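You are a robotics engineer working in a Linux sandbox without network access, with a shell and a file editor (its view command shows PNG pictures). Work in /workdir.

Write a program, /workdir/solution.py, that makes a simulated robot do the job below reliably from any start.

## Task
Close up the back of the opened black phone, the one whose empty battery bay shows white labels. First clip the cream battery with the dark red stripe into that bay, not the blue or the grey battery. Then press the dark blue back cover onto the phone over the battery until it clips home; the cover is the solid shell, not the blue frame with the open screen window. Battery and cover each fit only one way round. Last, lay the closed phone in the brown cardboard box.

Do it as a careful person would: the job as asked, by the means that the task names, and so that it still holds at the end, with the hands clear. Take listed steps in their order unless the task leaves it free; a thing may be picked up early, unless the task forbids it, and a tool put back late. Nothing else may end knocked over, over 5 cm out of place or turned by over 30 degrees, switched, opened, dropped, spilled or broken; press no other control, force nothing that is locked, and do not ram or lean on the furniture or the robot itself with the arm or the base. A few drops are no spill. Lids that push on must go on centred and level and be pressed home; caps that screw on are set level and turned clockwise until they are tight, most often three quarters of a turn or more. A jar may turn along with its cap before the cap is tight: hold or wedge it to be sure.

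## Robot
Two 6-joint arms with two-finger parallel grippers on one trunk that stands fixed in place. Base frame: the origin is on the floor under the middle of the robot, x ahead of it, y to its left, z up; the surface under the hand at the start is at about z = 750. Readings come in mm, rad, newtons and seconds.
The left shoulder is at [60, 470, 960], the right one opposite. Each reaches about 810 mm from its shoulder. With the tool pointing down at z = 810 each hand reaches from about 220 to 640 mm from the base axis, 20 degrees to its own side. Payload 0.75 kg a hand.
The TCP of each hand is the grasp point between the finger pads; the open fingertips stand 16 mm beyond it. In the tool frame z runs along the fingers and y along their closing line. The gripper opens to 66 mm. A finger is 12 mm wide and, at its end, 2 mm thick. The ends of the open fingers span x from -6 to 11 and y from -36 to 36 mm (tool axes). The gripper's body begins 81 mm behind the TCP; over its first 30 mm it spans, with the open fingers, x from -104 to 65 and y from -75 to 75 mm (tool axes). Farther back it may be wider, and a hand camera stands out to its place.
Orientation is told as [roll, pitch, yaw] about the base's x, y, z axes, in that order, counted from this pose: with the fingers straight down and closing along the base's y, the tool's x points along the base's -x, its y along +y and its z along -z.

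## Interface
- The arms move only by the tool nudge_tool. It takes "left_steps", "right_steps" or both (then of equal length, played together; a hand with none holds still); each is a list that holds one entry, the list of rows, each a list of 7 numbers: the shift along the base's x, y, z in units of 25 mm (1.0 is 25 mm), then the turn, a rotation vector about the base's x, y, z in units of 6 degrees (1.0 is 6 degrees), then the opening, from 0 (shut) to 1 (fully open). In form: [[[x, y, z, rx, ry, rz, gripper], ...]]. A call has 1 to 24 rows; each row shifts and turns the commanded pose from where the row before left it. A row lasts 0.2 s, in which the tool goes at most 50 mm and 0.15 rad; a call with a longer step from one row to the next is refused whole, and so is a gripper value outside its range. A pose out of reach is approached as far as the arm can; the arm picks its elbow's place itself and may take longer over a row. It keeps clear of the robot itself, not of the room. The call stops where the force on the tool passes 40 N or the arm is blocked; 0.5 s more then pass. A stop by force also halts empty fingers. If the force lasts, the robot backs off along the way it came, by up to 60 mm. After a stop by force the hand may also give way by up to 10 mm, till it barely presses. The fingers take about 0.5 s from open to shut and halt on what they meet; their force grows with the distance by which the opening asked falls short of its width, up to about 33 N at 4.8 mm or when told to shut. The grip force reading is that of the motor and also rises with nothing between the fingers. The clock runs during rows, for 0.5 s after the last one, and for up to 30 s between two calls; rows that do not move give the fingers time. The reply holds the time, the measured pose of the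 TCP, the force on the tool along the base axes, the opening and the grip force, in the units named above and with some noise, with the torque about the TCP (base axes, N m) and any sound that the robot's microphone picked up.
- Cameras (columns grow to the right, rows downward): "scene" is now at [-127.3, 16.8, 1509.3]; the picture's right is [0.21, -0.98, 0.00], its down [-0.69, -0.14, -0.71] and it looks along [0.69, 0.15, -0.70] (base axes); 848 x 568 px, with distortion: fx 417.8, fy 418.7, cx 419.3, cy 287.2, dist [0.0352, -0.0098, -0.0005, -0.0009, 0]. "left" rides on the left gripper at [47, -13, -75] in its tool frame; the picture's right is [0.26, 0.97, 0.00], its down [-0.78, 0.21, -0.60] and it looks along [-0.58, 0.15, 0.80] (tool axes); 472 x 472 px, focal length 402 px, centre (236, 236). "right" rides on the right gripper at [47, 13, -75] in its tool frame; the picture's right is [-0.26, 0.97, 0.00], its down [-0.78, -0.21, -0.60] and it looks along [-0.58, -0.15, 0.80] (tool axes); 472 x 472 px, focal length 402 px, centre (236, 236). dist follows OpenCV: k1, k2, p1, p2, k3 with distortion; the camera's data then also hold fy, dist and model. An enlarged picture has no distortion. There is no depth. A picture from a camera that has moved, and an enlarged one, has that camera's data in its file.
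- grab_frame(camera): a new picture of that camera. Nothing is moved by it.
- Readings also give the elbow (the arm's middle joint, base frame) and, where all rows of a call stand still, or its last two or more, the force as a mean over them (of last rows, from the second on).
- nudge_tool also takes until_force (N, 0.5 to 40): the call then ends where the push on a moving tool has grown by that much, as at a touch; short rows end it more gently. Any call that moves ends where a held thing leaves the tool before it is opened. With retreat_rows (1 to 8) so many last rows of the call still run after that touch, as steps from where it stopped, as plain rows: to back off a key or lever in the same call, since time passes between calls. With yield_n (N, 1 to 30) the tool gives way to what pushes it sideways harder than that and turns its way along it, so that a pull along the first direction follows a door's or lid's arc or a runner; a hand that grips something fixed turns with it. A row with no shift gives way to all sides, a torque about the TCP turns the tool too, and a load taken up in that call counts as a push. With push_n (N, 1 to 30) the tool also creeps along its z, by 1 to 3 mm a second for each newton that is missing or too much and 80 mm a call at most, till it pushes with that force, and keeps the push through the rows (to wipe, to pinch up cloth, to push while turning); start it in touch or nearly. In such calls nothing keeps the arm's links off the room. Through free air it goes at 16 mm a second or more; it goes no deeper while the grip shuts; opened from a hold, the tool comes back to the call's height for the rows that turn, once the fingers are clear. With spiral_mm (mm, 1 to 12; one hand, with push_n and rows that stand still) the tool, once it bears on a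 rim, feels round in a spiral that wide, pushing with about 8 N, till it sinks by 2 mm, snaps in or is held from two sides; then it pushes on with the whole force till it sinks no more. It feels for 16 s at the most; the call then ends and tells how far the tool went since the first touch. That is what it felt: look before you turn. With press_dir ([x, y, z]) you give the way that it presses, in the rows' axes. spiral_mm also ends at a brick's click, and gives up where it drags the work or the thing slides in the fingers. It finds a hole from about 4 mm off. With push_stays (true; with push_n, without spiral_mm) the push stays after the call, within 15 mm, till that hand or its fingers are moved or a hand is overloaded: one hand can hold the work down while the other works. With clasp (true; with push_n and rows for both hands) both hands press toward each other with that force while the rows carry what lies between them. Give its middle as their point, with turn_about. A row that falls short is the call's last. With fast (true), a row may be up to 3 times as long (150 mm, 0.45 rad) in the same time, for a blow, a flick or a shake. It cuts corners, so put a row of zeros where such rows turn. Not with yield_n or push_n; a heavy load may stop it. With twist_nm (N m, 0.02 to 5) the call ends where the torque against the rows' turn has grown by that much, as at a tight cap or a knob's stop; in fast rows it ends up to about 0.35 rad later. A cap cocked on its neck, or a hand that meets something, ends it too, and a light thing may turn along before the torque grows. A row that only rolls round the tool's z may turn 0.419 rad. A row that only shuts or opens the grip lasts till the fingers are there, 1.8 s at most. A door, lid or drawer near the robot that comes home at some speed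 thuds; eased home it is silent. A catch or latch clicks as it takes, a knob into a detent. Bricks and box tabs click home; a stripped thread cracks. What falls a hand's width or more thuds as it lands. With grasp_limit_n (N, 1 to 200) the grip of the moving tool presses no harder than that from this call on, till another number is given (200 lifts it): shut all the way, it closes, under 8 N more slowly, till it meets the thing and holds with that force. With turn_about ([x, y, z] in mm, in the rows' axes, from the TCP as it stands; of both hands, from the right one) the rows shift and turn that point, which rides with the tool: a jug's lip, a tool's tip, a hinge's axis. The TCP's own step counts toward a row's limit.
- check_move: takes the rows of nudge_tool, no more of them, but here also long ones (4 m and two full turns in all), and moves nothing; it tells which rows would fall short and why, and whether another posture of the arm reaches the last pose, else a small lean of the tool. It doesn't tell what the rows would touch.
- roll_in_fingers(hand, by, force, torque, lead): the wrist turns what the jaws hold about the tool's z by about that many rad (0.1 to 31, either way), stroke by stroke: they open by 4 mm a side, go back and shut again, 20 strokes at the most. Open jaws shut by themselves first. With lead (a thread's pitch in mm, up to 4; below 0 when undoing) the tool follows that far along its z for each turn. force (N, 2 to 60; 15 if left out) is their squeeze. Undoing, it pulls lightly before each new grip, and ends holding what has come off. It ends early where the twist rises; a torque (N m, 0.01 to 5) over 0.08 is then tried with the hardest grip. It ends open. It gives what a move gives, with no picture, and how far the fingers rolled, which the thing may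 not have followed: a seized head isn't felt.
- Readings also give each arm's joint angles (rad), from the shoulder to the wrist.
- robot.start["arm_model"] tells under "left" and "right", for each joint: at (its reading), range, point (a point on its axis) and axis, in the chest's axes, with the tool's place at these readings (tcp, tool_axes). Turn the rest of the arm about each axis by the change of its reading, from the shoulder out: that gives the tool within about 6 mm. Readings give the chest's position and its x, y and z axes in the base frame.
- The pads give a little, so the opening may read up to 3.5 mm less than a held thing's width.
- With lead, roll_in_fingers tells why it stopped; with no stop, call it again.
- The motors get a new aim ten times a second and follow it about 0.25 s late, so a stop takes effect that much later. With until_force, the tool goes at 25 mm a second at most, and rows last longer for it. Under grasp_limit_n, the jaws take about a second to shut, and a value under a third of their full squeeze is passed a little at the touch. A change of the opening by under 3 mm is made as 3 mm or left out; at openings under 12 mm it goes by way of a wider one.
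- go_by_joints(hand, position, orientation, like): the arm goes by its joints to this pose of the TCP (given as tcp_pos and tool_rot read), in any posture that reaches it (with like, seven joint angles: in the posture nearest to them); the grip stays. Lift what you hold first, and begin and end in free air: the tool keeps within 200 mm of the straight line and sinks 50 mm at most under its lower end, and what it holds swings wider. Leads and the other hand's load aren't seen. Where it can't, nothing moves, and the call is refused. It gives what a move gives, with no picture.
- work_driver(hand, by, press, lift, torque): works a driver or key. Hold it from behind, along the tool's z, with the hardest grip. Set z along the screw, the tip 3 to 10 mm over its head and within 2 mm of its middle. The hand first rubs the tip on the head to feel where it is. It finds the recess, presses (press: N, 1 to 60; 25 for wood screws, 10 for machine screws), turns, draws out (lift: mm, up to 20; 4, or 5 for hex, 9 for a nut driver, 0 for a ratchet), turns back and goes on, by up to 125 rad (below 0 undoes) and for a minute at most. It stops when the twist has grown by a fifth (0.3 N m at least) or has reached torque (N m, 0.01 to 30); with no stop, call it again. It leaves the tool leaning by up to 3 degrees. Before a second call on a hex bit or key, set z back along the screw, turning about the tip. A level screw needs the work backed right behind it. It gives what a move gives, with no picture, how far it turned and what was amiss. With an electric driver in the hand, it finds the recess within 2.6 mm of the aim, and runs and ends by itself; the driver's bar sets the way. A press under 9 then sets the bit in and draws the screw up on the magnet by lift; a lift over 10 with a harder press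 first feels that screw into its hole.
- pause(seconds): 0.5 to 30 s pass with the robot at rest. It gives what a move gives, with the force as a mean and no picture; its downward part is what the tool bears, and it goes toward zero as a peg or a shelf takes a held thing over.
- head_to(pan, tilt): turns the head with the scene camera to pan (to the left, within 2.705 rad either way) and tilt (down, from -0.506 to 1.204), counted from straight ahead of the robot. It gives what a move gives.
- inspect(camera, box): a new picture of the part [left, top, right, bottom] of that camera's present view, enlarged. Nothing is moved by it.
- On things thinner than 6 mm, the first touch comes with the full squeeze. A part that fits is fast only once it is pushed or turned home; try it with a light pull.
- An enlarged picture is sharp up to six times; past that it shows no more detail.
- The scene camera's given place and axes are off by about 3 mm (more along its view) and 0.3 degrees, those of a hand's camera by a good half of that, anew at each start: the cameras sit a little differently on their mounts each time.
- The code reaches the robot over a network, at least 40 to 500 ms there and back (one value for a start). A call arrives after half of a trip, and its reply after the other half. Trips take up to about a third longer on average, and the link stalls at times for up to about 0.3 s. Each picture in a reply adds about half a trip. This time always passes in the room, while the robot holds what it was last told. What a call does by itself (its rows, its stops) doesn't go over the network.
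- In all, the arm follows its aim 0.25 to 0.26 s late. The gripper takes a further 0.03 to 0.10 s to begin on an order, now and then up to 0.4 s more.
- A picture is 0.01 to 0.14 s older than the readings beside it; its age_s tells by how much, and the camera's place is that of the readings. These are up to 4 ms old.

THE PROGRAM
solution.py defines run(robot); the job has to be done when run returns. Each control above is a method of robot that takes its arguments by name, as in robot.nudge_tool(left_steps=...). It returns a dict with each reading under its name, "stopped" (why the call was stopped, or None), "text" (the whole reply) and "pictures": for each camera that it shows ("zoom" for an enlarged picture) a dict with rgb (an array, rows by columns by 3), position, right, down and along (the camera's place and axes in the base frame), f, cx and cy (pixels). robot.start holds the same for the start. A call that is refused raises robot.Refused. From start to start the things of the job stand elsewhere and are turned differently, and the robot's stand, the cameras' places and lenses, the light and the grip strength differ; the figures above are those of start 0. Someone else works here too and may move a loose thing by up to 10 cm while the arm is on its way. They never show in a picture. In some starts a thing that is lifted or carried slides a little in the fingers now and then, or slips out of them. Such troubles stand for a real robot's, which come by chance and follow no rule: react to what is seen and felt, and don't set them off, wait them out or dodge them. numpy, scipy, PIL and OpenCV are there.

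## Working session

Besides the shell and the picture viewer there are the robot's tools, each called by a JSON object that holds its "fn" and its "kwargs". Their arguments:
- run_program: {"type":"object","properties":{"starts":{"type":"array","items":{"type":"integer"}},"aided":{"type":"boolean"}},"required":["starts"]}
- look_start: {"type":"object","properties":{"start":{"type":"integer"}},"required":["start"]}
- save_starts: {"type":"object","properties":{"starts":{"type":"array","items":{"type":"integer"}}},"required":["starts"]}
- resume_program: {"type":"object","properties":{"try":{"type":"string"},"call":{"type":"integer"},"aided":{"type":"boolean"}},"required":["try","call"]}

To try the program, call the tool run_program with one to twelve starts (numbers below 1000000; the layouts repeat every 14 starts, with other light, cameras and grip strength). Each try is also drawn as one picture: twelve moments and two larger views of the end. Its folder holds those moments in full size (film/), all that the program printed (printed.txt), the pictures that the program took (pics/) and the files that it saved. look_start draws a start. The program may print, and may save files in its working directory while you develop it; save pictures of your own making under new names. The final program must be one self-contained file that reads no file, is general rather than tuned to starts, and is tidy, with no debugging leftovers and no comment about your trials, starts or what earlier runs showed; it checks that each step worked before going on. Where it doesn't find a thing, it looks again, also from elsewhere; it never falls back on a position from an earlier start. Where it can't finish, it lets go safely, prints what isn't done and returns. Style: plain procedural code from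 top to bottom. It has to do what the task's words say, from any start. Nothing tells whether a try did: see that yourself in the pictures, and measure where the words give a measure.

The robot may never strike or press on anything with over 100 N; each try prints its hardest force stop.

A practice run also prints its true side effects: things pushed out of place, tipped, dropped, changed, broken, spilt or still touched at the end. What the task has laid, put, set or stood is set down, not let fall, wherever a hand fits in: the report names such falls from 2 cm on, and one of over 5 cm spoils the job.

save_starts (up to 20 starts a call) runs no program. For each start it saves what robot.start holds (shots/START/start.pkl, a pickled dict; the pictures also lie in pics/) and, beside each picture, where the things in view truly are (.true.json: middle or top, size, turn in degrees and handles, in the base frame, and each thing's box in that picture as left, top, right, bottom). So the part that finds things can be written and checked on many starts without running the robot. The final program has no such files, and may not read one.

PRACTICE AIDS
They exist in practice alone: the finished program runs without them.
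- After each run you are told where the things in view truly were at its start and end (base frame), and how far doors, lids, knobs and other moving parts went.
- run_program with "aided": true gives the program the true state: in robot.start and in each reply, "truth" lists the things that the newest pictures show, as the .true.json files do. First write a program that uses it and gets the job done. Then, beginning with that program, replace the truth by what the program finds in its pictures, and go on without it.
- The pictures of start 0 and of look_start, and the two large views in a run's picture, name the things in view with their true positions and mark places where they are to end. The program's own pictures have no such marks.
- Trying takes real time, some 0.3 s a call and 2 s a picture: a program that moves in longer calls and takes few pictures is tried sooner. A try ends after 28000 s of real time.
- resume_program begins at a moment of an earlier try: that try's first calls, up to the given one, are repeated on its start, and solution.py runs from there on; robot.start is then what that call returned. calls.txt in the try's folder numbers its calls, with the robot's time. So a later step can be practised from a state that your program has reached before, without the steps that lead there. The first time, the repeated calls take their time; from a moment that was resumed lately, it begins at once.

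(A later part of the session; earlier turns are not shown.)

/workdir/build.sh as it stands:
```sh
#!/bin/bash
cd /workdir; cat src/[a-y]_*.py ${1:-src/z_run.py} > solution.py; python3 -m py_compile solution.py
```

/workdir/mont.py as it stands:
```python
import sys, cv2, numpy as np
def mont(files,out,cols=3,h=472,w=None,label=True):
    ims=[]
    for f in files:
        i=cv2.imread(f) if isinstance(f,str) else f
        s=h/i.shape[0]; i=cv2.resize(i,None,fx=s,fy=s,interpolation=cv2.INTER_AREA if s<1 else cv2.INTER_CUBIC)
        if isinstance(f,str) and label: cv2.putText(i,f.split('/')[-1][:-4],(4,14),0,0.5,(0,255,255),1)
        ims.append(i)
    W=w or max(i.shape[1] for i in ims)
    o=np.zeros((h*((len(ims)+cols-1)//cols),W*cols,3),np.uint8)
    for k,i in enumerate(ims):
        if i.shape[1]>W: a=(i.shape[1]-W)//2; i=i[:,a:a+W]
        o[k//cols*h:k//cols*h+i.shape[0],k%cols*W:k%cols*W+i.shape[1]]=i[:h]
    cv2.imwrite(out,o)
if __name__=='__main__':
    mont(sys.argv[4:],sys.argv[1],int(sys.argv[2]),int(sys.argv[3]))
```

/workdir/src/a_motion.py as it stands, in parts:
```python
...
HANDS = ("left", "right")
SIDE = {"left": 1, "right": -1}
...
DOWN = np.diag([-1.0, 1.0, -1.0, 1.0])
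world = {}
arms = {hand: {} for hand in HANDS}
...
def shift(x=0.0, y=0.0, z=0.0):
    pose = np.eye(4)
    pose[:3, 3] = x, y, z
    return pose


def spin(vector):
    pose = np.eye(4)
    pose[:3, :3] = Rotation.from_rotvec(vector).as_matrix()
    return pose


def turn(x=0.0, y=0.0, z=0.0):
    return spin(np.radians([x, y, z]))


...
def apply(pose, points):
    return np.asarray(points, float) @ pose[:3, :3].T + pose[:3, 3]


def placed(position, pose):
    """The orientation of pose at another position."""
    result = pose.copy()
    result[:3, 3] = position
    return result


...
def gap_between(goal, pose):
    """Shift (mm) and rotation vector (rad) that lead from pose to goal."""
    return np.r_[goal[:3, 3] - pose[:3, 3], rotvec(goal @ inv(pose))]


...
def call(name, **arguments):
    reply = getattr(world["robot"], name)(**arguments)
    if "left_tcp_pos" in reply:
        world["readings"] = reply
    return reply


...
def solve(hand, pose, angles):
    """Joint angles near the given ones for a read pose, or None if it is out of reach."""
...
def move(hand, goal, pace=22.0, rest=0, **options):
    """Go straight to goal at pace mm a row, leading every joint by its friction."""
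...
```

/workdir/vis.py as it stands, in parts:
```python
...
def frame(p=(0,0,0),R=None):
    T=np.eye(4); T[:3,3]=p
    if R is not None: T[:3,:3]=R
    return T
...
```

```bash
cd /workdir && cat $(ls -d runs/* | tail -1)/out.txt
```

```text
joint 1 -3 41.8
[[ -3.   -6.   -9.  -12.  -15.  -18.  -21.  -24.  -27.  -30.  -33.  -36.  -39.  -42.  -45.  -48. ]
 [  0.2   0.3   1.4   1.4   2.3   2.1   1.8   2.4   2.5   2.7   2.6   3.    3.    3.1   3.3   3.5]
 [  1.6   0.2   2.    1.6   2.4   1.5   1.1   1.9   1.2   0.1   0.3  -0.5  -0.8  -0.8  -0.9  -1.3]
 [ -2.8  -7.   -9.5  -8.4  -9.9  -9.   -7.9  -9.   -8.4 -10.5 -11.9 -11.9 -12.4 -13.5 -14.3 -14.2]
 [  0.9   0.   -0.4  -0.4  -1.3   2.4   3.3   2.4   1.9   1.9   2.4   1.9   2.4   2.4   2.4   2.4]
 [  4.    6.8   1.7   1.    3.5   3.   -1.7   0.4   3.6   6.9   7.2   8.8   6.5   7.6   8.5   8.9]
 [  2.9   2.3   4.4   4.5   5.6   3.5   2.9   3.7   3.9   4.2   4.    4.4   4.3   4.4   4.7   4.8]]
joint 1 3 66.4
[[-45.  -42.  -39.  -36.  -33.  -30.  -27.  -24.  -21.  -18.  -15.  -12.   -9.   -6.   -3.    0.    3.    6.    9.   12.   15.   18.   21.   24.   27.   30. ]
 [  2.8   3.5   3.6   3.6   3.3   3.    3.6   3.4   3.1   3.6   3.6   3.1   3.    3.1   3.6   3.4   3.1   3.1   3.2   2.9   2.8   2.9   2.9   2.8   3.3   3.9]
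 [ -2.   -2.9  -3.5  -3.7  -4.8  -3.   -3.8  -4.8  -4.3  -5.2  -3.5  -3.4  -5.1  -4.5  -0.5  -0.2   2.8   3.    6.5   6.6  15.4  15.6  15.9  21.3  25.7  25.7]
 [-14.7  -7.9  -7.1  -7.4  -5.7  -9.8  -8.7  -6.8  -8.4  -6.8  -8.2  -8.7  -5.6  -5.7  -5.6  -5.8  -5.5  -5.2  -5.3  -3.6  -4.6  -2.8  -2.3  -1.7  -5.3  -2.2]
 [  3.3   1.5   1.5   1.5   1.9   2.9   1.    0.5   0.5  -0.4   0.1   1.9   2.4   1.5   0.5   0.5   1.    1.    1.9   1.9   2.3   1.8   1.8   1.8   1.7   0.8]
 [  8.2   1.4   1.3   1.8   0.3   5.2   4.    4.    5.1   1.7   5.    6.3  -0.5   0.8   0.8   0.7   0.9   0.4  -0.3  -2.    0.3  -0.7  -1.5  -3.    2.8  -3. ]
 [  3.9   5.1   5.1   5.1   4.8   4.2   5.3   5.2   5.    5.6   5.6   4.5   4.4   4.7   5.4   5.2   4.8   4.8   4.7   4.4   4.2   4.4   4.4   4.2   4.7   5.6]]
joint 1 -3 88.8
[[ 27.   24.   21.   18.   15.   12.    9.    6.    3.    0.   -3.   -6.   -9.  -12.  -15.  -18.  -21.  -24.  -27.  -30.  -33.  -36.  -39.  -42. ]
 [  3.8   3.4   2.7   2.9   3.    3.4   3.5   3.3   3.5   3.4   3.1   3.2   3.9   3.5   4.3   3.4   2.9   3.4   3.3   3.1   3.5   3.3   3.4   3.4]
 [ 25.8  27.2  26.5  27.   26.7  28.1  28.2  27.8  27.9  28.5  27.4  26.6  26.9  26.9  26.3  24.9  24.6  20.8  20.5  17.6   8.2   5.8   4.8   4.1]
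 [ -1.1  -3.1  -2.4  -2.4  -1.1  -4.6  -5.5  -5.5  -5.8  -8.3  -6.4  -5.8  -8.5  -9.6  -9.2  -8.3  -9.2 -10.6 -11.5  -7.8  -6.3  -4.7  -4.3  -5.3]
 [  0.8   2.2   2.1  -0.1  -0.1   0.3   0.3   1.2  -0.6  -0.1   0.8   1.2   0.3   1.2  -0.6  -0.1   1.2   1.8   1.8   2.7  -0.9  -0.9  -1.4   0.5]
 [ -4.    0.5   2.8  -4.5  -5.4   4.7   5.5   4.1   3.4  -0.1  -2.7   1.2   5.3   4.6   3.9   3.5   6.5   4.1   5.3   2.8  -0.1  -1.6   2.1   4.8]
 [  5.5   4.7   4.    4.9   5.    5.2   5.3   4.8   5.6   4.4   2.9   3.8   4.7   4.1   5.4   4.4   3.4   4.9   4.7   4.3   3.8   4.6   3.8   3.3]]
joint 2 2 102.0
[[ 2.   4.   6.   8.  10.  12.  14.  16.  18.  20.  22.  24.  26.  28. ]
 [ 3.3  3.9  3.8  3.3  3.7  3.3  3.3  3.2  3.3  3.4  3.3  3.4  3.7  3.6]
 [ 4.   3.5  3.6  1.1  0.8  0.6  0.4  0.1 -0.8  0.5  0.1 -3.3 -3.4 -3.8]
 [-7.  -7.2 -8.7 -5.5 -0.4 -0.7 -1.  -0.2  2.9  3.6  4.1 14.7 15.6 16.1]
 [ 0.9  0.   0.   1.   0.   0.9  0.9  0.9  0.9  0.9  0.9  0.4 -0.5 -0.5]
 [ 5.7  3.6  5.1  2.6 -0.4  2.8  3.4  2.8  0.7  3.1  3.  -1.1 -0.1 -0.2]
 [ 3.1  4.9  4.8  4.   5.7  5.1  5.1  5.   5.1  5.1  5.1  5.3  5.9  5.8]]
joint 2 -2 120.7
[[ 26.   24.   22.   20.   18.   16.   14.   12.   10.    8.    6.    4.    2.    0.   -2.   -4.   -6.   -8.  -10.  -12. ]
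 [  3.    2.9   2.7   2.1   2.2   2.5   3.1   2.1   2.5   2.6   2.8   2.9   2.2   2.7   3.    3.    3.    2.8   3.5   3. ]
 [ -3.9  -4.8  -5.   -5.4  -5.5  -5.   -6.4  -7.4  -6.1  -7.1  -8.   -9.6  -9.1  -9.3  -9.5  -9.  -10.  -10.3 -10.5 -11.3]
 [ 15.5  16.4  15.7  14.5  13.3  10.8   8.3   0.7  -3.   -2.7  -3.5  -1.3  -5.9  -7.3  -8.2 -10.3 -10.1 -16.1 -17.  -21.5]
 [ -0.5  -0.5  -0.5   0.9   0.4   0.4  -1.    0.    0.    0.    0.5   0.5   1.5   0.5   0.1   0.1   2.    1.5  -0.3   1.6]
 [  0.5   0.4   1.3   4.8   4.8   6.7   6.6   6.7   9.2   9.8   6.1   3.3   5.6   9.    6.6   8.1   5.4   8.1   8.4   7.7]
 [  5.2   5.    4.8   4.8   5.1   5.3   5.4   4.1   4.5   4.6   4.6   4.7   3.8   4.5   4.9   4.9   4.4   5.3   6.4   5.5]]
joint 2 2 139.6
[[-10.   -8.   -6.   -4.   -2.    0.    2.    4.    6.    8.   10.   12.   14.   16.   18.   20.   22.   24.   26.   28. ]
 [  3.1   2.9   3.    3.7   3.8   3.9   4.3   4.3   5.    5.2   4.7   5.    4.6   3.8   3.7   4.3   4.1   4.    3.7   3.7]
 [-11.1 -11.1 -11.6 -10.5 -11.7 -12.2 -12.3 -12.6 -12.5 -12.7 -12.7 -12.9 -13.8 -13.5 -13.9 -14.6 -14.7 -15.  -15.  -15.6]
 [-22.4 -21.8 -20.8 -14.6 -11.7 -10.8 -10.8 -11.3 -11.8 -11.4 -11.4  -3.5  -1.9  -2.7  -2.1   6.1   6.6   7.2  10.6  20.7]
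 [  1.6   2.1   2.1   1.1   1.1   1.1  -1.3  -1.3  -1.3  -1.3  -0.3  -1.3   1.9   1.9   1.9   1.5   0.5  -0.4   0.    0.9]
 [  8.5   2.4   2.    1.   -0.7  -1.1   7.9   8.7   9.1   8.9   7.1   1.2   7.7   8.2   8.    1.4   2.8   4.3   4.4  -2.4]
 [  5.6   4.1   4.2   5.3   5.4   5.4   5.5   5.5   6.2   6.4   5.7   6.2   5.    4.3   4.2   4.9   3.9   4.1   3.7   4.5]]
joint 0 1 149.1
[[  1.    2.    3.    4.    5.    6.    7.    8.    9.   10. ]
 [  3.6   3.8   4.    5.8   7.    7.7   9.    9.9  11.1  12.7]
 [-15.8 -16.1 -17.4 -16.3 -16.  -16.9 -18.5 -18.8 -17.6 -17.1]
 [ 21.5  21.7  28.5  26.3  25.   26.   28.1  27.7  25.1  24.1]
 [  0.9   0.9   1.4   0.4   0.5   0.5   1.4  -0.4  -0.4  -0.9]
 [ -3.   -2.8  -4.8  -1.9  -0.9  -1.   -3.3  -3.4  -2.1  -0.8]
 [  4.4   4.6   4.6   6.7   7.8   8.5   9.6  11.   10.2  10. ]]
joint 0 -1 162.4
[[  9.    8.    7.    6.    5.    4.    3.    2.    1.    0.   -1.   -2.   -3.   -4. ]
 [ 12.8  12.9  12.5  12.   11.9  11.7  11.6   9.5   9.    8.2   7.4   6.5   4.5   3.6]
 [-16.9 -17.6 -18.6 -18.1 -18.1 -18.1 -18.1 -18.8 -18.9 -20.1 -19.9 -20.  -18.8 -18.8]
 [ 23.4  24.   25.2  23.3  22.8  22.2  20.5  22.4  22.2  23.3  22.4  22.2  20.   20. ]
 [ -0.9  -0.9   0.    0.    0.    0.   -0.9  -0.9  -1.8  -0.9  -0.9  -0.9  -0.9  -0.9]
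 [ -0.2  -0.1  -2.1  -0.6  -0.2   0.4   1.7   0.5   0.3  -1.4  -0.6  -0.3   0.6   0.6]
 [ 10.1   8.2   7.5   7.    6.9   6.7   8.8   6.7   8.5   9.4   8.6   8.8   8.7   7.9]]
[[  3.8   3.4   3.2   2.7   2.5   2.    2.2   1.8   1.6   1.6]
 [-21.8 -22.1 -22.1 -21.8 -21.7 -23.1 -23.4 -24.2 -24.2 -24.3]
 [ 24.6  24.1  23.5  22.3  21.8  23.6  23.8  24.2  23.8  23.6]
 [ -1.8  -1.8  -1.8  -1.8  -1.8  -0.9  -1.8  -1.8  -1.8  -1.8]
 [ -3.7  -2.9  -2.3  -1.3  -0.9  -3.2  -3.5  -3.1  -2.7  -2.5]
 [  8.3   7.9   7.7   8.2   8.    7.2   7.7   7.3   7.1   7.1]] [ -4. -42.  28.   0.   0.   0.]
```

```bash
cd /workdir
cat > src/b_vision.py <<'EOF'


# ---------------------------------------------------------------- what things look like

# An edge's tint weighs red, green and blue so that the inner side of the edge comes out higher.
TINTS = np.array([[-1 / 3] * 3, [1 / 3] * 3, [0.5, 0.5, -1], [-0.7, -0.5, 0.5], [0.7, 0.5, -0.5],
                  [0, -1, 0], [0.8, 0, -0.8]])
DARK, LIGHT, CREAM, BLUE, NOT_BLUE, RED, BROWN = range(7)
BAY = (-5.0, 49.0, -17.5, 17.5)


def rim(x0, x1, y0, y1, radius, z, gap=2.0):
    """Points round a rounded rectangle, and their outward normals."""
    corners = np.array([(x1 - radius, y1 - radius), (x0 + radius, y1 - radius),
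                        (x0 + radius, y0 + radius), (x1 - radius, y0 + radius)])
    rows = []
    for index, (first, last) in enumerate(zip(corners, np.roll(corners, -1, axis=0))):
        facing = np.pi / 2 * (index + 1)
        count = int(round(norm(last - first) / gap))
        spots = [(first, facing - np.pi / 12 * step) for step in (5, 3, 1) if radius]
        spots += [(first + (step + 1) / (count + 1) * (last - first), facing) for step in range(count)]
        rows += [[*(spot + radius * np.array([np.cos(angle), np.sin(angle)])), z, np.cos(angle), np.sin(angle), 0]
                 for spot, angle in spots]
    return np.array(rows)


def facing(edge, x=None, but_x=None):
    """The part of a rim whose normal has (x) or has not (but_x) this x component."""
    return edge[abs(edge[:, 3] - x) < 0.5] if x else edge[abs(edge[:, 3] - but_x) > 0.5]


def model_of(size, *edges):
    """Each edge is (part, when it shows, tint, rim). The origin is the middle of the top face."""
    rows = np.vstack([edge[3] for edge in edges])
    part, shows, tint = (np.concatenate([[edge[field]] * len(edge[3]) for edge in edges]) for field in range(3))
    return {"size": size, "points": rows[:, :3], "normals": rows[:, 3:], "part": part, "shows": shows, "tint": tint}


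PHONE_BODY = [("body", "back", DARK, rim(-57, 57, -23.5, 23.5, 6.3, 0)),
              ("body", "front", DARK, rim(-57, 57, -23.5, 23.5, 6.3, -9.5))]
BATTERY_MARKS = [("stripe", "always", RED, rim(-23.41, 25.54, -15.72, -6.36, 0, 0)),
                 ("cap", "always", LIGHT, facing(rim(-24.27, 26.5, -16.9, 16.9, 0, 0), x=-1))]
MODELS = {
    "phone": model_of(
        (114, 47, 10.5), *PHONE_BODY,
        ("bay", "bay wall", DARK, rim(*BAY, 0, 0)),
        ("label", "bay floor", LIGHT, rim(26, 46, -15, 15, 0, -5.86)),
        ("plates", "bay floor", LIGHT, rim(5, 22, 1.5, 15, 0, -5.86, 3)),
        ("plates", "bay floor", LIGHT, rim(5, 22, -15, -1.5, 0, -5.86, 3))),
    "phone body": model_of((114, 47, 10.5), *PHONE_BODY),
    "battery": model_of(
        (53, 34, 5), *BATTERY_MARKS,
        ("body", "back", CREAM, facing(rim(-26.5, 26.5, -16.93, 16.93, 0, -0.7), but_x=-1)),
        ("body", "front", CREAM, facing(rim(-26.5, 26.5, -16.93, 16.93, 0, -5), but_x=-1))),
    "cover": model_of(
        (119, 51.5, 7),
        ("body", "back", BLUE, rim(-59.5, 59.5, -25.73, 25.73, 8.2, -0.55)),
        ("body", "front", BLUE, rim(-59.5, 59.5, -25.73, 25.73, 8.2, -7)),
        ("windows", "front", NOT_BLUE, rim(-53.1, -27.3, -19.8, 4.1, 5.2, 0)),
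        ("windows", "back", NOT_BLUE, rim(-53.1, -27.3, -19.8, 4.1, 5.2, -1.45)),
        ("windows", "front", NOT_BLUE, rim(-53.1, -29.3, 12.3, 21.3, 3.2, 0)),
        ("windows", "back", NOT_BLUE, rim(-53.1, -29.3, 12.3, 21.3, 3.2, -1.45))),
    "box": model_of(
        (200, 170, 60),
        ("body", "back", BROWN, rim(-100, 100, -85, 85, 0, 0, 5)),
        ("body", "front", BROWN, rim(-100, 100, -85, 85, 0, -60, 5))),
}


def corners_of(name, margin=0.0):
    length, width, height = MODELS[name]["size"]
    return np.array([[x * (length / 2 + margin), y * (width / 2 + margin), z]
                     for x in (-1, 1) for y in (-1, 1) for z in (margin, -height)])


def finger_corners(side, opening, margin=0.0):
    """Corners of a finger's last 60 mm, in the tool's frame."""
    inner = opening / 2 - margin
    return np.array([[x, side * y, z] for z, xs, ys in (
        (16.4 + margin, (-1.7 - margin, 8.1 + margin), (inner, inner + 2.5 + 2 * margin)),
        (-43.6, (-24 - margin, 20 + margin), (inner, inner + 30 + 2 * margin))) for x in xs for y in ys])


# ---------------------------------------------------------------- pictures

def camera_pose(picture):
    pose = shift(*picture["position"])
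    pose[:3, :3] = Rotation.from_matrix(np.transpose([picture[axis] for axis in ("right", "down", "along")])).as_matrix()
    return pose


def view_of(picture, pose):
    rgb = picture["rgb"].astype(np.float32)
    return {"rgb": rgb, "pose": pose, "f": picture["f"], "centre": np.array([picture["cx"], picture["cy"]]),
            "hidden": np.zeros(rgb.shape[:2], np.uint8)}


def project(view, points):
    local = apply(inv(view["pose"]), points)
    return view["centre"] + view["f"] * local[..., :2] / np.maximum(local[..., 2:], 1.0)


def sample(image, pixels, outside=0):
    """The image's values at an array of pixel places that has two leading axes."""
    places = (pixels - 0.5).astype(np.float32)
    return cv2.remap(image, places[..., 0], places[..., 1], cv2.INTER_LINEAR,
                     borderMode=cv2.BORDER_CONSTANT, borderValue=(outside,) * 3)


def hide(view, corners):
    """Mark the part of the picture that the body with these corners covers."""
    cv2.fillConvexPoly(view["hidden"], cv2.convexHull(project(view, corners).astype(np.int32)), 255)


def showing(view, model, pose):
    """Which of the model's edge points can be seen, as far as the thing's own shape goes."""
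    points, shows = model["points"], model["shows"]
    sight = apply(inv(pose), view["pose"][:3, 3]) - points
    toward = np.sum(sight * model["normals"], axis=1) / norm(sight, axis=1)
    x, y, _ = (points - sight * points[:, 2:] / sight[:, 2:]).T
    through_bay = (x > BAY[0] + 0.7) & (x < BAY[1] - 0.7) & (abs(y) < BAY[3] - 0.7)
    return np.select([shows == "back", shows == "front", shows == "bay wall", shows == "bay floor"],
                     [toward < 0, toward > 0.02, toward < -0.12, through_bay], True)


def find_edges(view, points, tangents, normals, tints, reach):
    """Search reach mm to both sides of each edge point for a step in its tint.

    Gives the normals of the planes of sight through the steps, which points are in view, and which have a step.
    """
    pixels = project(view, points)
    along = project(view, points + 0.5 * tangents) - pixels
    along /= norm(along, axis=1, keepdims=True) + 1e-9
    across = along[:, ::-1] * [-1, 1]
    across *= np.sign(np.sum(across * (project(view, points + 0.5 * normals) - pixels), axis=1, keepdims=True))
    span = max(2.0, reach * view["f"] / np.median(norm(points - view["pose"][:3, 3], axis=1)))
    steps = np.arange(-span - 4, span + 4.01, 0.5)
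    line = pixels[:, None] + steps[:, None] * across[:, None]
    colours = np.mean([sample(view["rgb"], line + side * along[:, None]) for side in range(-2, 3)], axis=0)
    slope = -2 * ndimage.gaussian_filter1d(np.einsum("nsc,nc->ns", colours, TINTS[tints]), 1.6, axis=1, order=1)
    slope, steps = slope[:, 7:-7], steps[7:-7]
    peaks = (slope[:, 1:-1] > slope[:, :-2]) & (slope[:, 1:-1] >= slope[:, 2:])
    merit = np.where(peaks, slope[:, 1:-1], 0) * np.exp(-0.5 * (steps[1:-1] / span) ** 2)
    best = merit.argmax(axis=1) + 1
    before, peak, after = (slope[np.arange(len(points)), best + step] for step in (-1, 0, 1))
    offset = steps[best] + np.clip(0.25 * (before - after) / np.minimum(before - 2 * peak + after, -1e-6), -0.5, 0.5)
    rays = np.c_[(pixels + offset[:, None] * across - view["centre"]) / view["f"], np.ones(len(points))]
    planes = np.cross(rays, np.c_[along, np.zeros(len(points))]) @ view["pose"][:3, :3].T
    in_view = sample(view["hidden"], line[:, [0, len(line[0]) // 2, -1]], outside=255).max(axis=1) == 0
    return planes / (norm(planes, axis=1, keepdims=True) + 1e-9), in_view, in_view & (merit.max(axis=1) > 0) & (peak > 2.5)


def fit(view, name, guess, loose, reaches=(3, 2, 1.2, 0.8, 0.5)):
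    """The pose that lays the model's edges on the picture's, and for each part the share that matches.

    loose tells how far off the guess may be: mm along and degrees about the base's axes.
    """
    model, pose, eye = MODELS[name], guess, view["pose"][:3, 3]
    stiffness = 1 / np.r_[loose[:3], np.radians(loose[3:])] ** 2
    grain = norm(guess[:3, 3] - eye) / view["f"]
    for reach in reaches:
        normals = model["normals"] @ pose[:3, :3].T
        planes, in_view, found = find_edges(view, apply(pose, model["points"]), np.cross(pose[:3, 2], normals),
                                            normals, model["tint"], reach)
        in_view &= showing(view, model, pose)
        found &= in_view
        scale = max(reach / 3, 0.5 * grain)
        for _ in range(5):
            points = apply(pose, model["points"])
            misses = np.sum(planes * (points - eye), axis=1)
            weights = found / (scale ** 2 + misses ** 2) / 4
            jacobian = np.c_[planes, np.cross(points - pose[:3, 3], planes)]
            step = np.linalg.solve(jacobian.T * weights @ jacobian + np.diag(stiffness),
                                   stiffness * gap_between(guess, pose) - jacobian.T @ (weights * misses))
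            pose = placed(pose[:3, 3] + step[:3], spin(step[3:]) @ pose)
    matched = found & (abs(misses) < max(0.35, grain, reaches[-1] / 2))
    shares = {part: matched[model["part"] == part].sum() / max(6, in_view[model["part"] == part].sum())
              for part in set(model["part"])}
    return pose, shares


def search(view, name, middle, half, yaws, grain, count=3):
    """Likely level poses of a thing whose top lies within half (x, y) of middle, the best first."""
    model = MODELS[name]
    border = int(np.ceil((norm(model["size"][:2]) / 2 + model["size"][2] * 1.2) / grain))
    inner = np.ceil(np.divide(half, grain)).astype(int)
    xs, ys = (middle[axis] + grain * np.arange(-inner[axis] - border, inner[axis] + border + 1) for axis in (0, 1))
    pixels = project(view, np.stack(np.broadcast_arrays(xs[:, None], ys, middle[2]), axis=-1))
    blur = 0.5 * grain * view["f"] / norm(middle - view["pose"][:3, 3])
    plane = cv2.GaussianBlur(sample(cv2.GaussianBlur(view["rgb"], (0, 0), blur), pixels), (0, 0), 0.7)
    clear = cv2.erode((sample(view["hidden"], pixels, outside=255) == 0).astype(np.uint8), np.ones((5, 5)))
    responses = {}
    for tint in set(model["tint"]):
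        dx, dy = np.gradient(plane @ TINTS[tint].astype(np.float32))
        for way in range(24):
            drop = -dx * np.cos(way * np.pi / 12) - dy * np.sin(way * np.pi / 12)
            response = np.clip(drop / (np.hypot(dx, dy) + 4), 0, 1) ** 3
            responses[tint, way] = cv2.dilate(np.where(clear, response, 0.15).astype(np.float32), np.ones((2, 2)))
    scores = np.zeros((len(yaws), *(2 * inner + 1)), np.float32)
    for score, yaw in zip(scores, yaws):
        pose = shift(*middle) @ turn(z=yaw)
        seen = showing(view, model, pose)
        points, normals = apply(pose, model["points"][seen]), model["normals"][seen] @ pose[:3, :3].T
        sight = view["pose"][:3, 3] - points
        cells = np.rint((points + sight * (middle[2] - points[:, 2:]) / sight[:, 2:] - middle)[:, :2] / grain + 0.5)
        ways = np.rint(np.arctan2(normals[:, 1], normals[:, 0]) * 12 / np.pi).astype(int) % 24
        for (row, column), tint, way in zip(np.clip(cells.astype(int) + border, 0, 2 * border), model["tint"][seen], ways):
            score += responses[tint, way][row:row + score.shape[0], column:column + score.shape[1]]
        score /= seen.sum()
    peaks = np.argwhere(scores == ndimage.maximum_filter(scores, (5, 9, 9), mode="nearest"))
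    peaks = peaks[np.argsort(-scores[tuple(peaks.T)])[:count]]
    return [shift(xs[row + border], ys[column + border], middle[2]) @ turn(z=yaws[index]) for index, row, column in peaks]
EOF
cat > mains/survey_data.py <<'EOF'

import sys,pickle
def run(robot):
    sys.stdout=open('out.txt','w'); np.set_printoptions(suppress=True,linewidth=250,precision=1)
    world.update(robot=robot,readings=robot.start)
    for h in HANDS: arms[h].update(skew=np.eye(4),lead=np.zeros(6),opening=66.)
    for h in HANDS: move(h,shift(250,SIDE[h]*330,960)@DOWN)
    r=call('head_to',pan=0.,tilt=1.0)
    print(r['text'], r['pictures'].keys())
    r=call('grab_frame',camera='scene'); pic=r['pictures']['scene']; out={'scene':pic,'start':robot.start}
    v=view_of(pic,camera_pose(pic))
    for nm,pts in (('near',[[180,-260,750],[180,290,750],[480,0,790]]),('far',[[380,-260,750],[380,260,750],[760,0,810]])):
        p=project(v,pts); box=[int(b) for b in (*p.min(0),*p.max(0))]
        r=call('inspect',camera='scene',box=box); out[nm]=r['pictures']['zoom']; out['truth_'+nm]=r.get('truth'); print(box,r['text'])
    for h in HANDS: out[h]=call('grab_frame',camera=h)['pictures'][h]
    pickle.dump(out,open('log.pkl','wb'))
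    sys.stdout.flush()
EOF
./build.sh mains/survey_data.py
```

```text
(no output)
```

{"fn": "run_program", "kwargs": {"starts": [14,15,16,17,18,19,20], "aided": true}}

```text
start 14: the program ran to its end; ended at 9 s after 8 calls; force stops 0; side effects: none; picture: runs/012_start14/film.png
truly, at the start (base frame, mm): opened keypad phone middle [353.0, 26.0, 756.0], turned 151.0 degrees; box for repaired phones top [549.0, 42.0, 752.0], turned -176.0 degrees; cream phone battery middle [350.0, -100.0, 788.0], turned 90.0 degrees; phone back cover middle [350.0, 150.0, 781.0], turned 90.0 degrees; small transformer middle [355.0, -100.0, 767.0], turned 90.0 degrees; solder wire spool middle [365.0, 150.0, 763.0], turned 90.0 degrees; hot air heat knob middle [419.0, -252.0, 808.0], turned to -0.0 degrees (shut -120.0, open 120.0); hot air station flex middle [463.0, 118.0, 757.0]; hot air switch middle [424.0, -295.0, 807.0], turned to 12.0 degrees (shut 12.0, open -12.0); hot air station plug middle [460.0, 350.0, 783.0], turned 90.0 degrees; grey phone battery middle [495.0, 200.0, 753.0], turned 172.0 degrees; hot air station middle [495.0, -266.0, 817.0], turned -90.0 degrees; hot air handpiece middle [534.0, -188.0, 795.0], turned -180.0 degrees; blue phone battery middle [555.0, 175.0, 753.0], turned -160.0 degrees; box for repaired phones middle [549.0, 42.0, 780.0], turned -176.0 degrees; hot air cradle middle [543.0, -188.0, 780.0], turned 90.0 degrees
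truly, at the end (base frame, mm): opened keypad phone middle [353.0, 26.0, 756.0], turned 151.0 degrees; box for repaired phones top [549.0, 42.0, 752.0], turned -176.0 degrees; hot air switch middle [424.0, -295.0, 807.0], turned to 12.0 degrees (shut 12.0, open -12.0); green flux lid middle [280.0, 480.0, 771.0], turned 90.0 degrees; hot air heat knob middle [419.0, -252.0, 808.0], turned to -0.0 degrees (shut -120.0, open 120.0); flux jar middle [280.0, 480.0, 762.0], turned 90.0 degrees; phone back cover middle [350.0, 150.0, 781.0], turned 90.0 degrees; hot air station plug middle [460.0, 350.0, 783.0], turned 90.0 degrees; solder wire spool middle [365.0, 150.0, 763.0], turned 90.0 degrees; hot air station middle [495.0, -266.0, 817.0], turned -90.0 degrees; charging hub plug middle [460.0, 447.0, 783.0], turned 90.0 degrees; cream phone battery middle [350.0, -100.0, 788.0], turned 90.0 degrees; small transformer middle [355.0, -100.0, 767.0], turned 90.0 degrees; parts tray middle [280.0, 600.0, 759.0], turned 90.0 degrees; black phone charger middle [460.0, 544.0, 792.0], turned 90.0 degrees; grey phone battery middle [495.0, 200.0, 753.0], turned 172.0 degrees
truly, parts that move: hot air heat knob turns from -120 (shut) to 120 (open) degrees: -0 at the start, -0 to -0 on the way, -0 at the end; hot air switch turns from 12 (shut) to -12 (open) degrees: 12 at the start, 12 to 12 on the way, 12 at the end

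start 15: the program ran to its end; ended at 8 s after 8 calls; force stops 0; side effects: none; picture: runs/012_start15/film.png
truly, at the start (base frame, mm): opened keypad phone middle [285.0, 116.0, 756.0], turned 105.0 degrees; box for repaired phones top [615.0, 85.0, 752.0], turned 90.0 degrees; cream phone battery middle [400.0, -50.0, 788.0], turned 90.0 degrees; small transformer middle [405.0, -50.0, 767.0], turned 90.0 degrees; phone back cover middle [400.0, 200.0, 781.0], turned 90.0 degrees; solder wire spool middle [415.0, 200.0, 763.0], turned 90.0 degrees; hot air heat knob middle [469.0, -202.0, 808.0], turned to -0.0 degrees (shut -120.0, open 120.0); hot air switch middle [474.0, -245.0, 807.0], turned to 12.0 degrees (shut 12.0, open -12.0); hot air station middle [545.0, -216.0, 817.0], turned -90.0 degrees; hot air station flex middle [513.0, 168.0, 757.0]; hot air handpiece middle [584.0, -138.0, 795.0], turned -180.0 degrees; hot air station plug middle [510.0, 400.0, 783.0], turned 90.0 degrees; grey phone battery middle [545.0, 250.0, 753.0], turned 172.0 degrees; hot air cradle middle [593.0, -138.0, 780.0], turned 90.0 degrees; box for repaired phones middle [615.0, 85.0, 780.0], turned 90.0 degrees
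truly, at the end (base frame, mm): opened keypad phone middle [285.0, 116.0, 756.0], turned 105.0 degrees; box for repaired phones top [615.0, 85.0, 752.0], turned 90.0 degrees; phone back cover middle [400.0, 200.0, 781.0], turned 90.0 degrees; green flux lid middle [330.0, 530.0, 771.0], turned 90.0 degrees; solder wire spool middle [415.0, 200.0, 763.0], turned 90.0 degrees; hot air switch middle [474.0, -245.0, 807.0], turned to 12.0 degrees (shut 12.0, open -12.0); flux jar middle [330.0, 530.0, 762.0], turned 90.0 degrees; hot air heat knob middle [469.0, -202.0, 808.0], turned to -0.0 degrees (shut -120.0, open 120.0); hot air station plug middle [510.0, 400.0, 783.0], turned 90.0 degrees; hot air station middle [545.0, -216.0, 817.0], turned -90.0 degrees; charging hub plug middle [510.0, 497.0, 783.0], turned 90.0 degrees; cream phone battery middle [400.0, -50.0, 788.0], turned 90.0 degrees; grey phone battery middle [545.0, 250.0, 753.0], turned 172.0 degrees; hot air station flex middle [513.0, 168.0, 757.0]; small transformer middle [405.0, -50.0, 767.0], turned 90.0 degrees; parts tray middle [330.0, 650.0, 759.0], turned 90.0 degrees
truly, parts that move: hot air heat knob turns from -120 (shut) to 120 (open) degrees: -0 at the start, -0 to -0 on the way, -0 at the end; hot air switch turns from 12 (shut) to -12 (open) degrees: 12 at the start, 12 to 12 on the way, 12 at the end

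start 16: the program ran to its end; ended at 8 s after 8 calls; force stops 0; side effects: none; picture: runs/012_start16/film.png
truly, at the start (base frame, mm): opened keypad phone middle [311.0, -18.0, 756.0], turned 81.0 degrees; box for repaired phones top [557.0, -44.0, 752.0], turned -10.0 degrees; phone back cover middle [350.0, 150.0, 781.0], turned 90.0 degrees; solder wire spool middle [366.0, 150.0, 763.0], turned 90.0 degrees; cream phone battery middle [350.0, -100.0, 788.0], turned 90.0 degrees; hot air heat knob middle [419.0, -252.0, 808.0], turned to -0.0 degrees (shut -120.0, open 120.0); hot air station flex middle [463.0, 118.0, 757.0]; small transformer middle [354.0, -101.0, 767.0], turned 90.0 degrees; hot air switch middle [424.0, -295.0, 807.0], turned to 12.0 degrees (shut 12.0, open -12.0); hot air station middle [495.0, -266.0, 817.0], turned -90.0 degrees; grey phone battery middle [495.0, 200.0, 753.0], turned 172.0 degrees; hot air station plug middle [460.0, 350.0, 783.0], turned 90.0 degrees; blue phone battery middle [555.0, 175.0, 753.0], turned -160.0 degrees; hot air handpiece middle [534.0, -188.0, 795.0], turned -180.0 degrees; hot air cradle middle [543.0, -188.0, 780.0], turned 90.0 degrees; box for repaired phones middle [557.0, -44.0, 780.0], turned -10.0 degrees
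truly, at the end (base frame, mm): opened keypad phone middle [311.0, -18.0, 756.0], turned 81.0 degrees; box for repaired phones top [557.0, -44.0, 752.0], turned -10.0 degrees; green flux lid middle [280.0, 480.0, 771.0], turned 90.0 degrees; hot air switch middle [424.0, -295.0, 807.0], turned to 12.0 degrees (shut 12.0, open -12.0); hot air heat knob middle [419.0, -252.0, 808.0], turned to -0.0 degrees (shut -120.0, open 120.0); flux jar middle [280.0, 480.0, 762.0], turned 90.0 degrees; hot air station plug middle [460.0, 350.0, 783.0], turned 90.0 degrees; phone back cover middle [350.0, 150.0, 781.0], turned 90.0 degrees; solder wire spool middle [366.0, 150.0, 763.0], turned 90.0 degrees; charging hub plug middle [460.0, 447.0, 783.0], turned 90.0 degrees; hot air station middle [495.0, -266.0, 817.0], turned -90.0 degrees; cream phone battery middle [350.0, -100.0, 788.0], turned 90.0 degrees; small transformer middle [354.0, -101.0, 767.0], turned 90.0 degrees; parts tray middle [280.0, 600.0, 759.0], turned 90.0 degrees; black phone charger middle [460.0, 544.0, 792.0], turned 90.0 degrees; grey phone battery middle [495.0, 200.0, 753.0], turned 172.0 degrees
truly, parts that move: hot air heat knob turns from -120 (shut) to 120 (open) degrees: -0 at the start, -0 to -0 on the way, -0 at the end; hot air switch turns from 12 (shut) to -12 (open) degrees: 12 at the start, 12 to 12 on the way, 12 at the end

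start 17: the program ran to its end; ended at 9 s after 8 calls; force stops 0; side effects: none; picture: runs/012_start17/film.png
truly, at the start (base frame, mm): opened keypad phone middle [313.0, 17.0, 756.0], turned 64.0 degrees; box for repaired phones top [581.0, -29.0, 752.0], turned 102.0 degrees; cream phone battery middle [350.0, -100.0, 788.0], turned 90.0 degrees; phone back cover middle [350.0, 150.0, 781.0], turned 90.0 degrees; small transformer middle [354.0, -101.0, 767.0], turned 90.0 degrees; solder wire spool middle [366.0, 150.0, 763.0], turned 90.0 degrees; hot air heat knob middle [419.0, -252.0, 808.0], turned to -0.0 degrees (shut -120.0, open 120.0); hot air switch middle [424.0, -295.0, 807.0], turned to 12.0 degrees (shut 12.0, open -12.0); hot air station middle [495.0, -266.0, 817.0], turned -90.0 degrees; hot air station flex middle [463.0, 118.0, 757.0]; hot air handpiece middle [534.0, -188.0, 795.0], turned -180.0 degrees; grey phone battery middle [495.0, 200.0, 753.0], turned 172.0 degrees; hot air cradle middle [543.0, -188.0, 780.0], turned 90.0 degrees; hot air station plug middle [460.0, 350.0, 783.0], turned 90.0 degrees; blue phone battery middle [555.0, 175.0, 753.0], turned -160.0 degrees; box for repaired phones middle [581.0, -29.0, 780.0], turned 102.0 degrees
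truly, at the end (base frame, mm): opened keypad phone middle [313.0, 17.0, 756.0], turned 64.0 degrees; box for repaired phones top [581.0, -29.0, 752.0], turned 102.0 degrees; hot air switch middle [424.0, -295.0, 807.0], turned to 12.0 degrees (shut 12.0, open -12.0); green flux lid middle [280.0, 480.0, 771.0], turned 90.0 degrees; hot air heat knob middle [419.0, -252.0, 808.0], turned to -0.0 degrees (shut -120.0, open 120.0); flux jar middle [280.0, 480.0, 762.0], turned 90.0 degrees; hot air station plug middle [460.0, 350.0, 783.0], turned 90.0 degrees; phone back cover middle [350.0, 150.0, 781.0], turned 90.0 degrees; solder wire spool middle [366.0, 150.0, 763.0], turned 90.0 degrees; charging hub plug middle [460.0, 447.0, 783.0], turned 90.0 degrees; hot air station middle [495.0, -266.0, 817.0], turned -90.0 degrees; cream phone battery middle [350.0, -100.0, 788.0], turned 90.0 degrees; small transformer middle [354.0, -101.0, 767.0], turned 90.0 degrees; black phone charger middle [460.0, 544.0, 792.0], turned 90.0 degrees; parts tray middle [280.0, 600.0, 759.0], turned 90.0 degrees; grey phone battery middle [495.0, 200.0, 753.0], turned 172.0 degrees
truly, parts that move: hot air heat knob turns from -120 (shut) to 120 (open) degrees: -0 at the start, -0 to -0 on the way, -0 at the end; hot air switch turns from 12 (shut) to -12 (open) degrees: 12 at the start, 12 to 12 on the way, 12 at the end

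start 18: the program ran to its end; ended at 9 s after 8 calls; force stops 0; side effects: none; picture: runs/012_start18/film.png
truly, at the start (base frame, mm): opened keypad phone middle [313.0, 2.0, 756.0], turned 72.0 degrees; box for repaired phones top [520.0, -27.0, 758.0], turned 76.0 degrees; cream phone battery middle [350.0, -100.0, 788.0], turned 90.0 degrees; small transformer middle [355.0, -100.0, 767.0], turned 90.0 degrees; hot air heat knob middle [419.0, -252.0, 808.0], turned to -0.0 degrees (shut -120.0, open 120.0); phone back cover middle [350.0, 150.0, 781.0], turned 90.0 degrees; hot air switch middle [424.0, -295.0, 807.0], turned to 12.0 degrees (shut 12.0, open -12.0); solder wire spool middle [365.0, 150.0, 763.0], turned 90.0 degrees; hot air station middle [495.0, -266.0, 817.0], turned -90.0 degrees; hot air handpiece middle [534.0, -188.0, 795.0], turned -180.0 degrees; box for repaired phones middle [522.0, -28.0, 785.0], turned 76.0 degrees; hot air station flex middle [462.0, 117.0, 758.0]; hot air cradle middle [543.0, -188.0, 780.0], turned 90.0 degrees; grey phone battery middle [495.0, 200.0, 753.0], turned 172.0 degrees; hot air station plug middle [460.0, 350.0, 783.0], turned 90.0 degrees; blue phone battery middle [555.0, 175.0, 753.0], turned -160.0 degrees
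truly, at the end (base frame, mm): opened keypad phone middle [313.0, 2.0, 756.0], turned 72.0 degrees; box for repaired phones top [520.0, -27.0, 758.0], turned 76.0 degrees; green flux lid middle [280.0, 480.0, 771.0], turned 90.0 degrees; hot air switch middle [424.0, -295.0, 807.0], turned to 12.0 degrees (shut 12.0, open -12.0); hot air heat knob middle [419.0, -252.0, 808.0], turned to -0.0 degrees (shut -120.0, open 120.0); flux jar middle [280.0, 480.0, 762.0], turned 90.0 degrees; hot air station plug middle [460.0, 350.0, 783.0], turned 90.0 degrees; phone back cover middle [350.0, 150.0, 781.0], turned 90.0 degrees; charging hub plug middle [460.0, 447.0, 783.0], turned 90.0 degrees; solder wire spool middle [365.0, 150.0, 763.0], turned 90.0 degrees; hot air station middle [495.0, -266.0, 817.0], turned -90.0 degrees; cream phone battery middle [350.0, -100.0, 788.0], turned 90.0 degrees; small transformer middle [355.0, -100.0, 767.0], turned 90.0 degrees; parts tray middle [280.0, 600.0, 759.0], turned 90.0 degrees; grey phone battery middle [495.0, 200.0, 753.0], turned 172.0 degrees; hot air station flex middle [462.0, 117.0, 758.0]
truly, parts that move: hot air heat knob turns from -120 (shut) to 120 (open) degrees: -0 at the start, -0 to -0 on the way, -0 at the end; hot air switch turns from 12 (shut) to -12 (open) degrees: 12 at the start, 12 to 12 on the way, 12 at the end

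start 19: the program ran to its end; ended at 10 s after 8 calls; force stops 0; side effects: none; picture: runs/012_start19/film.png
truly, at the start (base frame, mm): opened keypad phone middle [358.0, -4.0, 756.0], turned 58.0 degrees; box for repaired phones top [532.0, -66.0, 752.0], turned 85.0 degrees; cream phone battery middle [350.0, -150.0, 788.0], turned 90.0 degrees; hot air heat knob middle [419.0, -302.0, 808.0], turned to -0.0 degrees (shut -120.0, open 120.0); phone back cover middle [350.0, 100.0, 781.0], turned 90.0 degrees; small transformer middle [354.0, -151.0, 767.0], turned 90.0 degrees; solder wire spool middle [366.0, 100.0, 763.0], turned 90.0 degrees; hot air station middle [495.0, -316.0, 817.0], turned -90.0 degrees; hot air switch middle [424.0, -345.0, 807.0], turned to 12.0 degrees (shut 12.0, open -12.0); hot air handpiece middle [534.0, -238.0, 795.0], turned -180.0 degrees; hot air station flex middle [463.0, 68.0, 757.0]; hot air cradle middle [543.0, -238.0, 780.0], turned 90.0 degrees; box for repaired phones middle [532.0, -66.0, 780.0], turned 85.0 degrees; grey phone battery middle [495.0, 150.0, 753.0], turned 172.0 degrees; hot air station plug middle [460.0, 300.0, 783.0], turned 90.0 degrees; blue phone battery middle [555.0, 125.0, 753.0], turned -160.0 degrees
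truly, at the end (base frame, mm): opened keypad phone middle [358.0, -4.0, 756.0], turned 58.0 degrees; box for repaired phones top [532.0, -66.0, 752.0], turned 85.0 degrees; green flux lid middle [280.0, 430.0, 771.0], turned 90.0 degrees; flux jar middle [280.0, 430.0, 762.0], turned 90.0 degrees; hot air heat knob middle [419.0, -302.0, 808.0], turned to -0.0 degrees (shut -120.0, open 120.0); hot air switch middle [424.0, -345.0, 807.0], turned to 12.0 degrees (shut 12.0, open -12.0); cream phone battery middle [350.0, -150.0, 788.0], turned 90.0 degrees; hot air station plug middle [460.0, 300.0, 783.0], turned 90.0 degrees; charging hub plug middle [460.0, 397.0, 783.0], turned 90.0 degrees; small transformer middle [354.0, -151.0, 767.0], turned 90.0 degrees; hot air station middle [495.0, -316.0, 817.0], turned -90.0 degrees; parts tray middle [280.0, 550.0, 759.0], turned 90.0 degrees; black phone charger middle [460.0, 494.0, 792.0], turned 90.0 degrees; phone back cover middle [350.0, 100.0, 781.0], turned 90.0 degrees; solder wire spool middle [366.0, 100.0, 763.0], turned 90.0 degrees; hot air handpiece middle [534.0, -238.0, 795.0], turned -180.0 degrees
truly, parts that move: hot air heat knob turns from -120 (shut) to 120 (open) degrees: -0 at the start, -0 to -0 on the way, -0 at the end; hot air switch turns from 12 (shut) to -12 (open) degrees: 12 at the start, 12 to 12 on the way, 12 at the end

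start 20: the program ran to its end; ended at 8 s after 8 calls; force stops 0; side effects: none; picture: runs/012_start20/film.png
truly, at the start (base frame, mm): opened keypad phone middle [278.0, 25.0, 756.0], turned -129.0 degrees; box for repaired phones top [575.0, -22.0, 752.0], turned -77.0 degrees; phone back cover middle [350.0, 150.0, 781.0], turned 90.0 degrees; solder wire spool middle [365.0, 150.0, 763.0], turned 90.0 degrees; cream phone battery middle [350.0, -100.0, 788.0], turned 90.0 degrees; hot air station flex middle [463.0, 118.0, 757.0]; hot air heat knob middle [419.0, -252.0, 808.0], turned to -0.0 degrees (shut -120.0, open 120.0); small transformer middle [355.0, -100.0, 767.0], turned 90.0 degrees; grey phone battery middle [495.0, 200.0, 753.0], turned 172.0 degrees; hot air switch middle [424.0, -295.0, 807.0], turned to 12.0 degrees (shut 12.0, open -12.0); hot air station middle [495.0, -266.0, 817.0], turned -90.0 degrees; hot air station plug middle [460.0, 350.0, 783.0], turned 90.0 degrees; blue phone battery middle [555.0, 175.0, 753.0], turned -160.0 degrees; hot air handpiece middle [534.0, -188.0, 795.0], turned -180.0 degrees; box for repaired phones middle [575.0, -22.0, 780.0], turned -77.0 degrees; hot air cradle middle [543.0, -188.0, 780.0], turned 90.0 degrees
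truly, at the end (base frame, mm): opened keypad phone middle [278.0, 25.0, 756.0], turned -129.0 degrees; box for repaired phones top [575.0, -22.0, 752.0], turned -77.0 degrees; hot air switch middle [424.0, -295.0, 807.0], turned to 12.0 degrees (shut 12.0, open -12.0); hot air heat knob middle [419.0, -252.0, 808.0], turned to -0.0 degrees (shut -120.0, open 120.0); green flux lid middle [280.0, 480.0, 771.0], turned 90.0 degrees; flux jar middle [280.0, 480.0, 762.0], turned 90.0 degrees; hot air station plug middle [460.0, 350.0, 783.0], turned 90.0 degrees; phone back cover middle [350.0, 150.0, 781.0], turned 90.0 degrees; solder wire spool middle [365.0, 150.0, 763.0], turned 90.0 degrees; hot air station middle [495.0, -266.0, 817.0], turned -90.0 degrees; charging hub plug middle [460.0, 447.0, 783.0], turned 90.0 degrees; cream phone battery middle [350.0, -100.0, 788.0], turned 90.0 degrees; small transformer middle [355.0, -100.0, 767.0], turned 90.0 degrees; black phone charger middle [460.0, 544.0, 792.0], turned 90.0 degrees; parts tray middle [280.0, 600.0, 759.0], turned 90.0 degrees; grey phone battery middle [495.0, 200.0, 753.0], turned 172.0 degrees
truly, parts that move: hot air heat knob turns from -120 (shut) to 120 (open) degrees: -0 at the start, -0 to -0 on the way, -0 at the end; hot air switch turns from 12 (shut) to -12 (open) degrees: 12 at the start, 12 to 12 on the way, 12 at the end
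```

```bash
cd /workdir && head -c 600 runs/012_start14/out.txt; grep -n "^\[" runs/012_start14/out.txt | cut -c1-300; python3 - <<'EOF'
import pickle,numpy as np
from mont import mont
ims=[]
for s in (14,15,19):
    d=pickle.load(open(f'runs/012_start{s}/log.pkl','rb'))
    ims+= [d['near']['rgb'][...,::-1],d['far']['rgb'][...,::-1]]
    print(d['near']['rgb'].shape,d['near']['f'],d['far']['rgb'].shape,d['far']['f'])
mont(ims,'tmp/a.png',2,400)
EOF
```

```text
time: 7.6
left_tcp_pos: [246.7, 332.1, 962.3]
left_tool_rot: [-0.007, 0.004, -0.002]
left_contact_force: [7.1, -6.2, 1.3]
left_torque: [0.26, 0.19, 0.01]
left_opening: 66.1
left_grip_force: 0.1
left_joint angles: [0.63, -0.363, 0.0, 2.272, 0.009, 1.232, 0.623]
left_elbow: [19.1, 500.0, 1261.9]
right_tcp_pos: [247.6, -334.3, 962.6]
right_tool_rot: [0.007, 0.005, -0.002]
right_contact_force: [9.4, 8.8, 2.3]
right_torque: [-0.29, 0.19, 0.02]
right_opening: 66.1
right_grip_force: 0.0
right_joint angles: [0.62, -0.367, 0.0, 2.272, 0.01, 1.234, 0.616]
right_elbow: [17.8, -500.2, 1261.0]
chest positi21:[298, 236, 527, 342] 3.72 times; it has an f, cx and cy of its own
22:[323, 166, 514, 274] 4.45 times; it has an f, cx and cy of its own
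(572, 848, 3) 1232.2 (572, 848, 3) 1475.4
(572, 848, 3) 1233.0 (572, 848, 3) 1473.4
(572, 848, 3) 1232.9 (572, 848, 3) 1484.6
```

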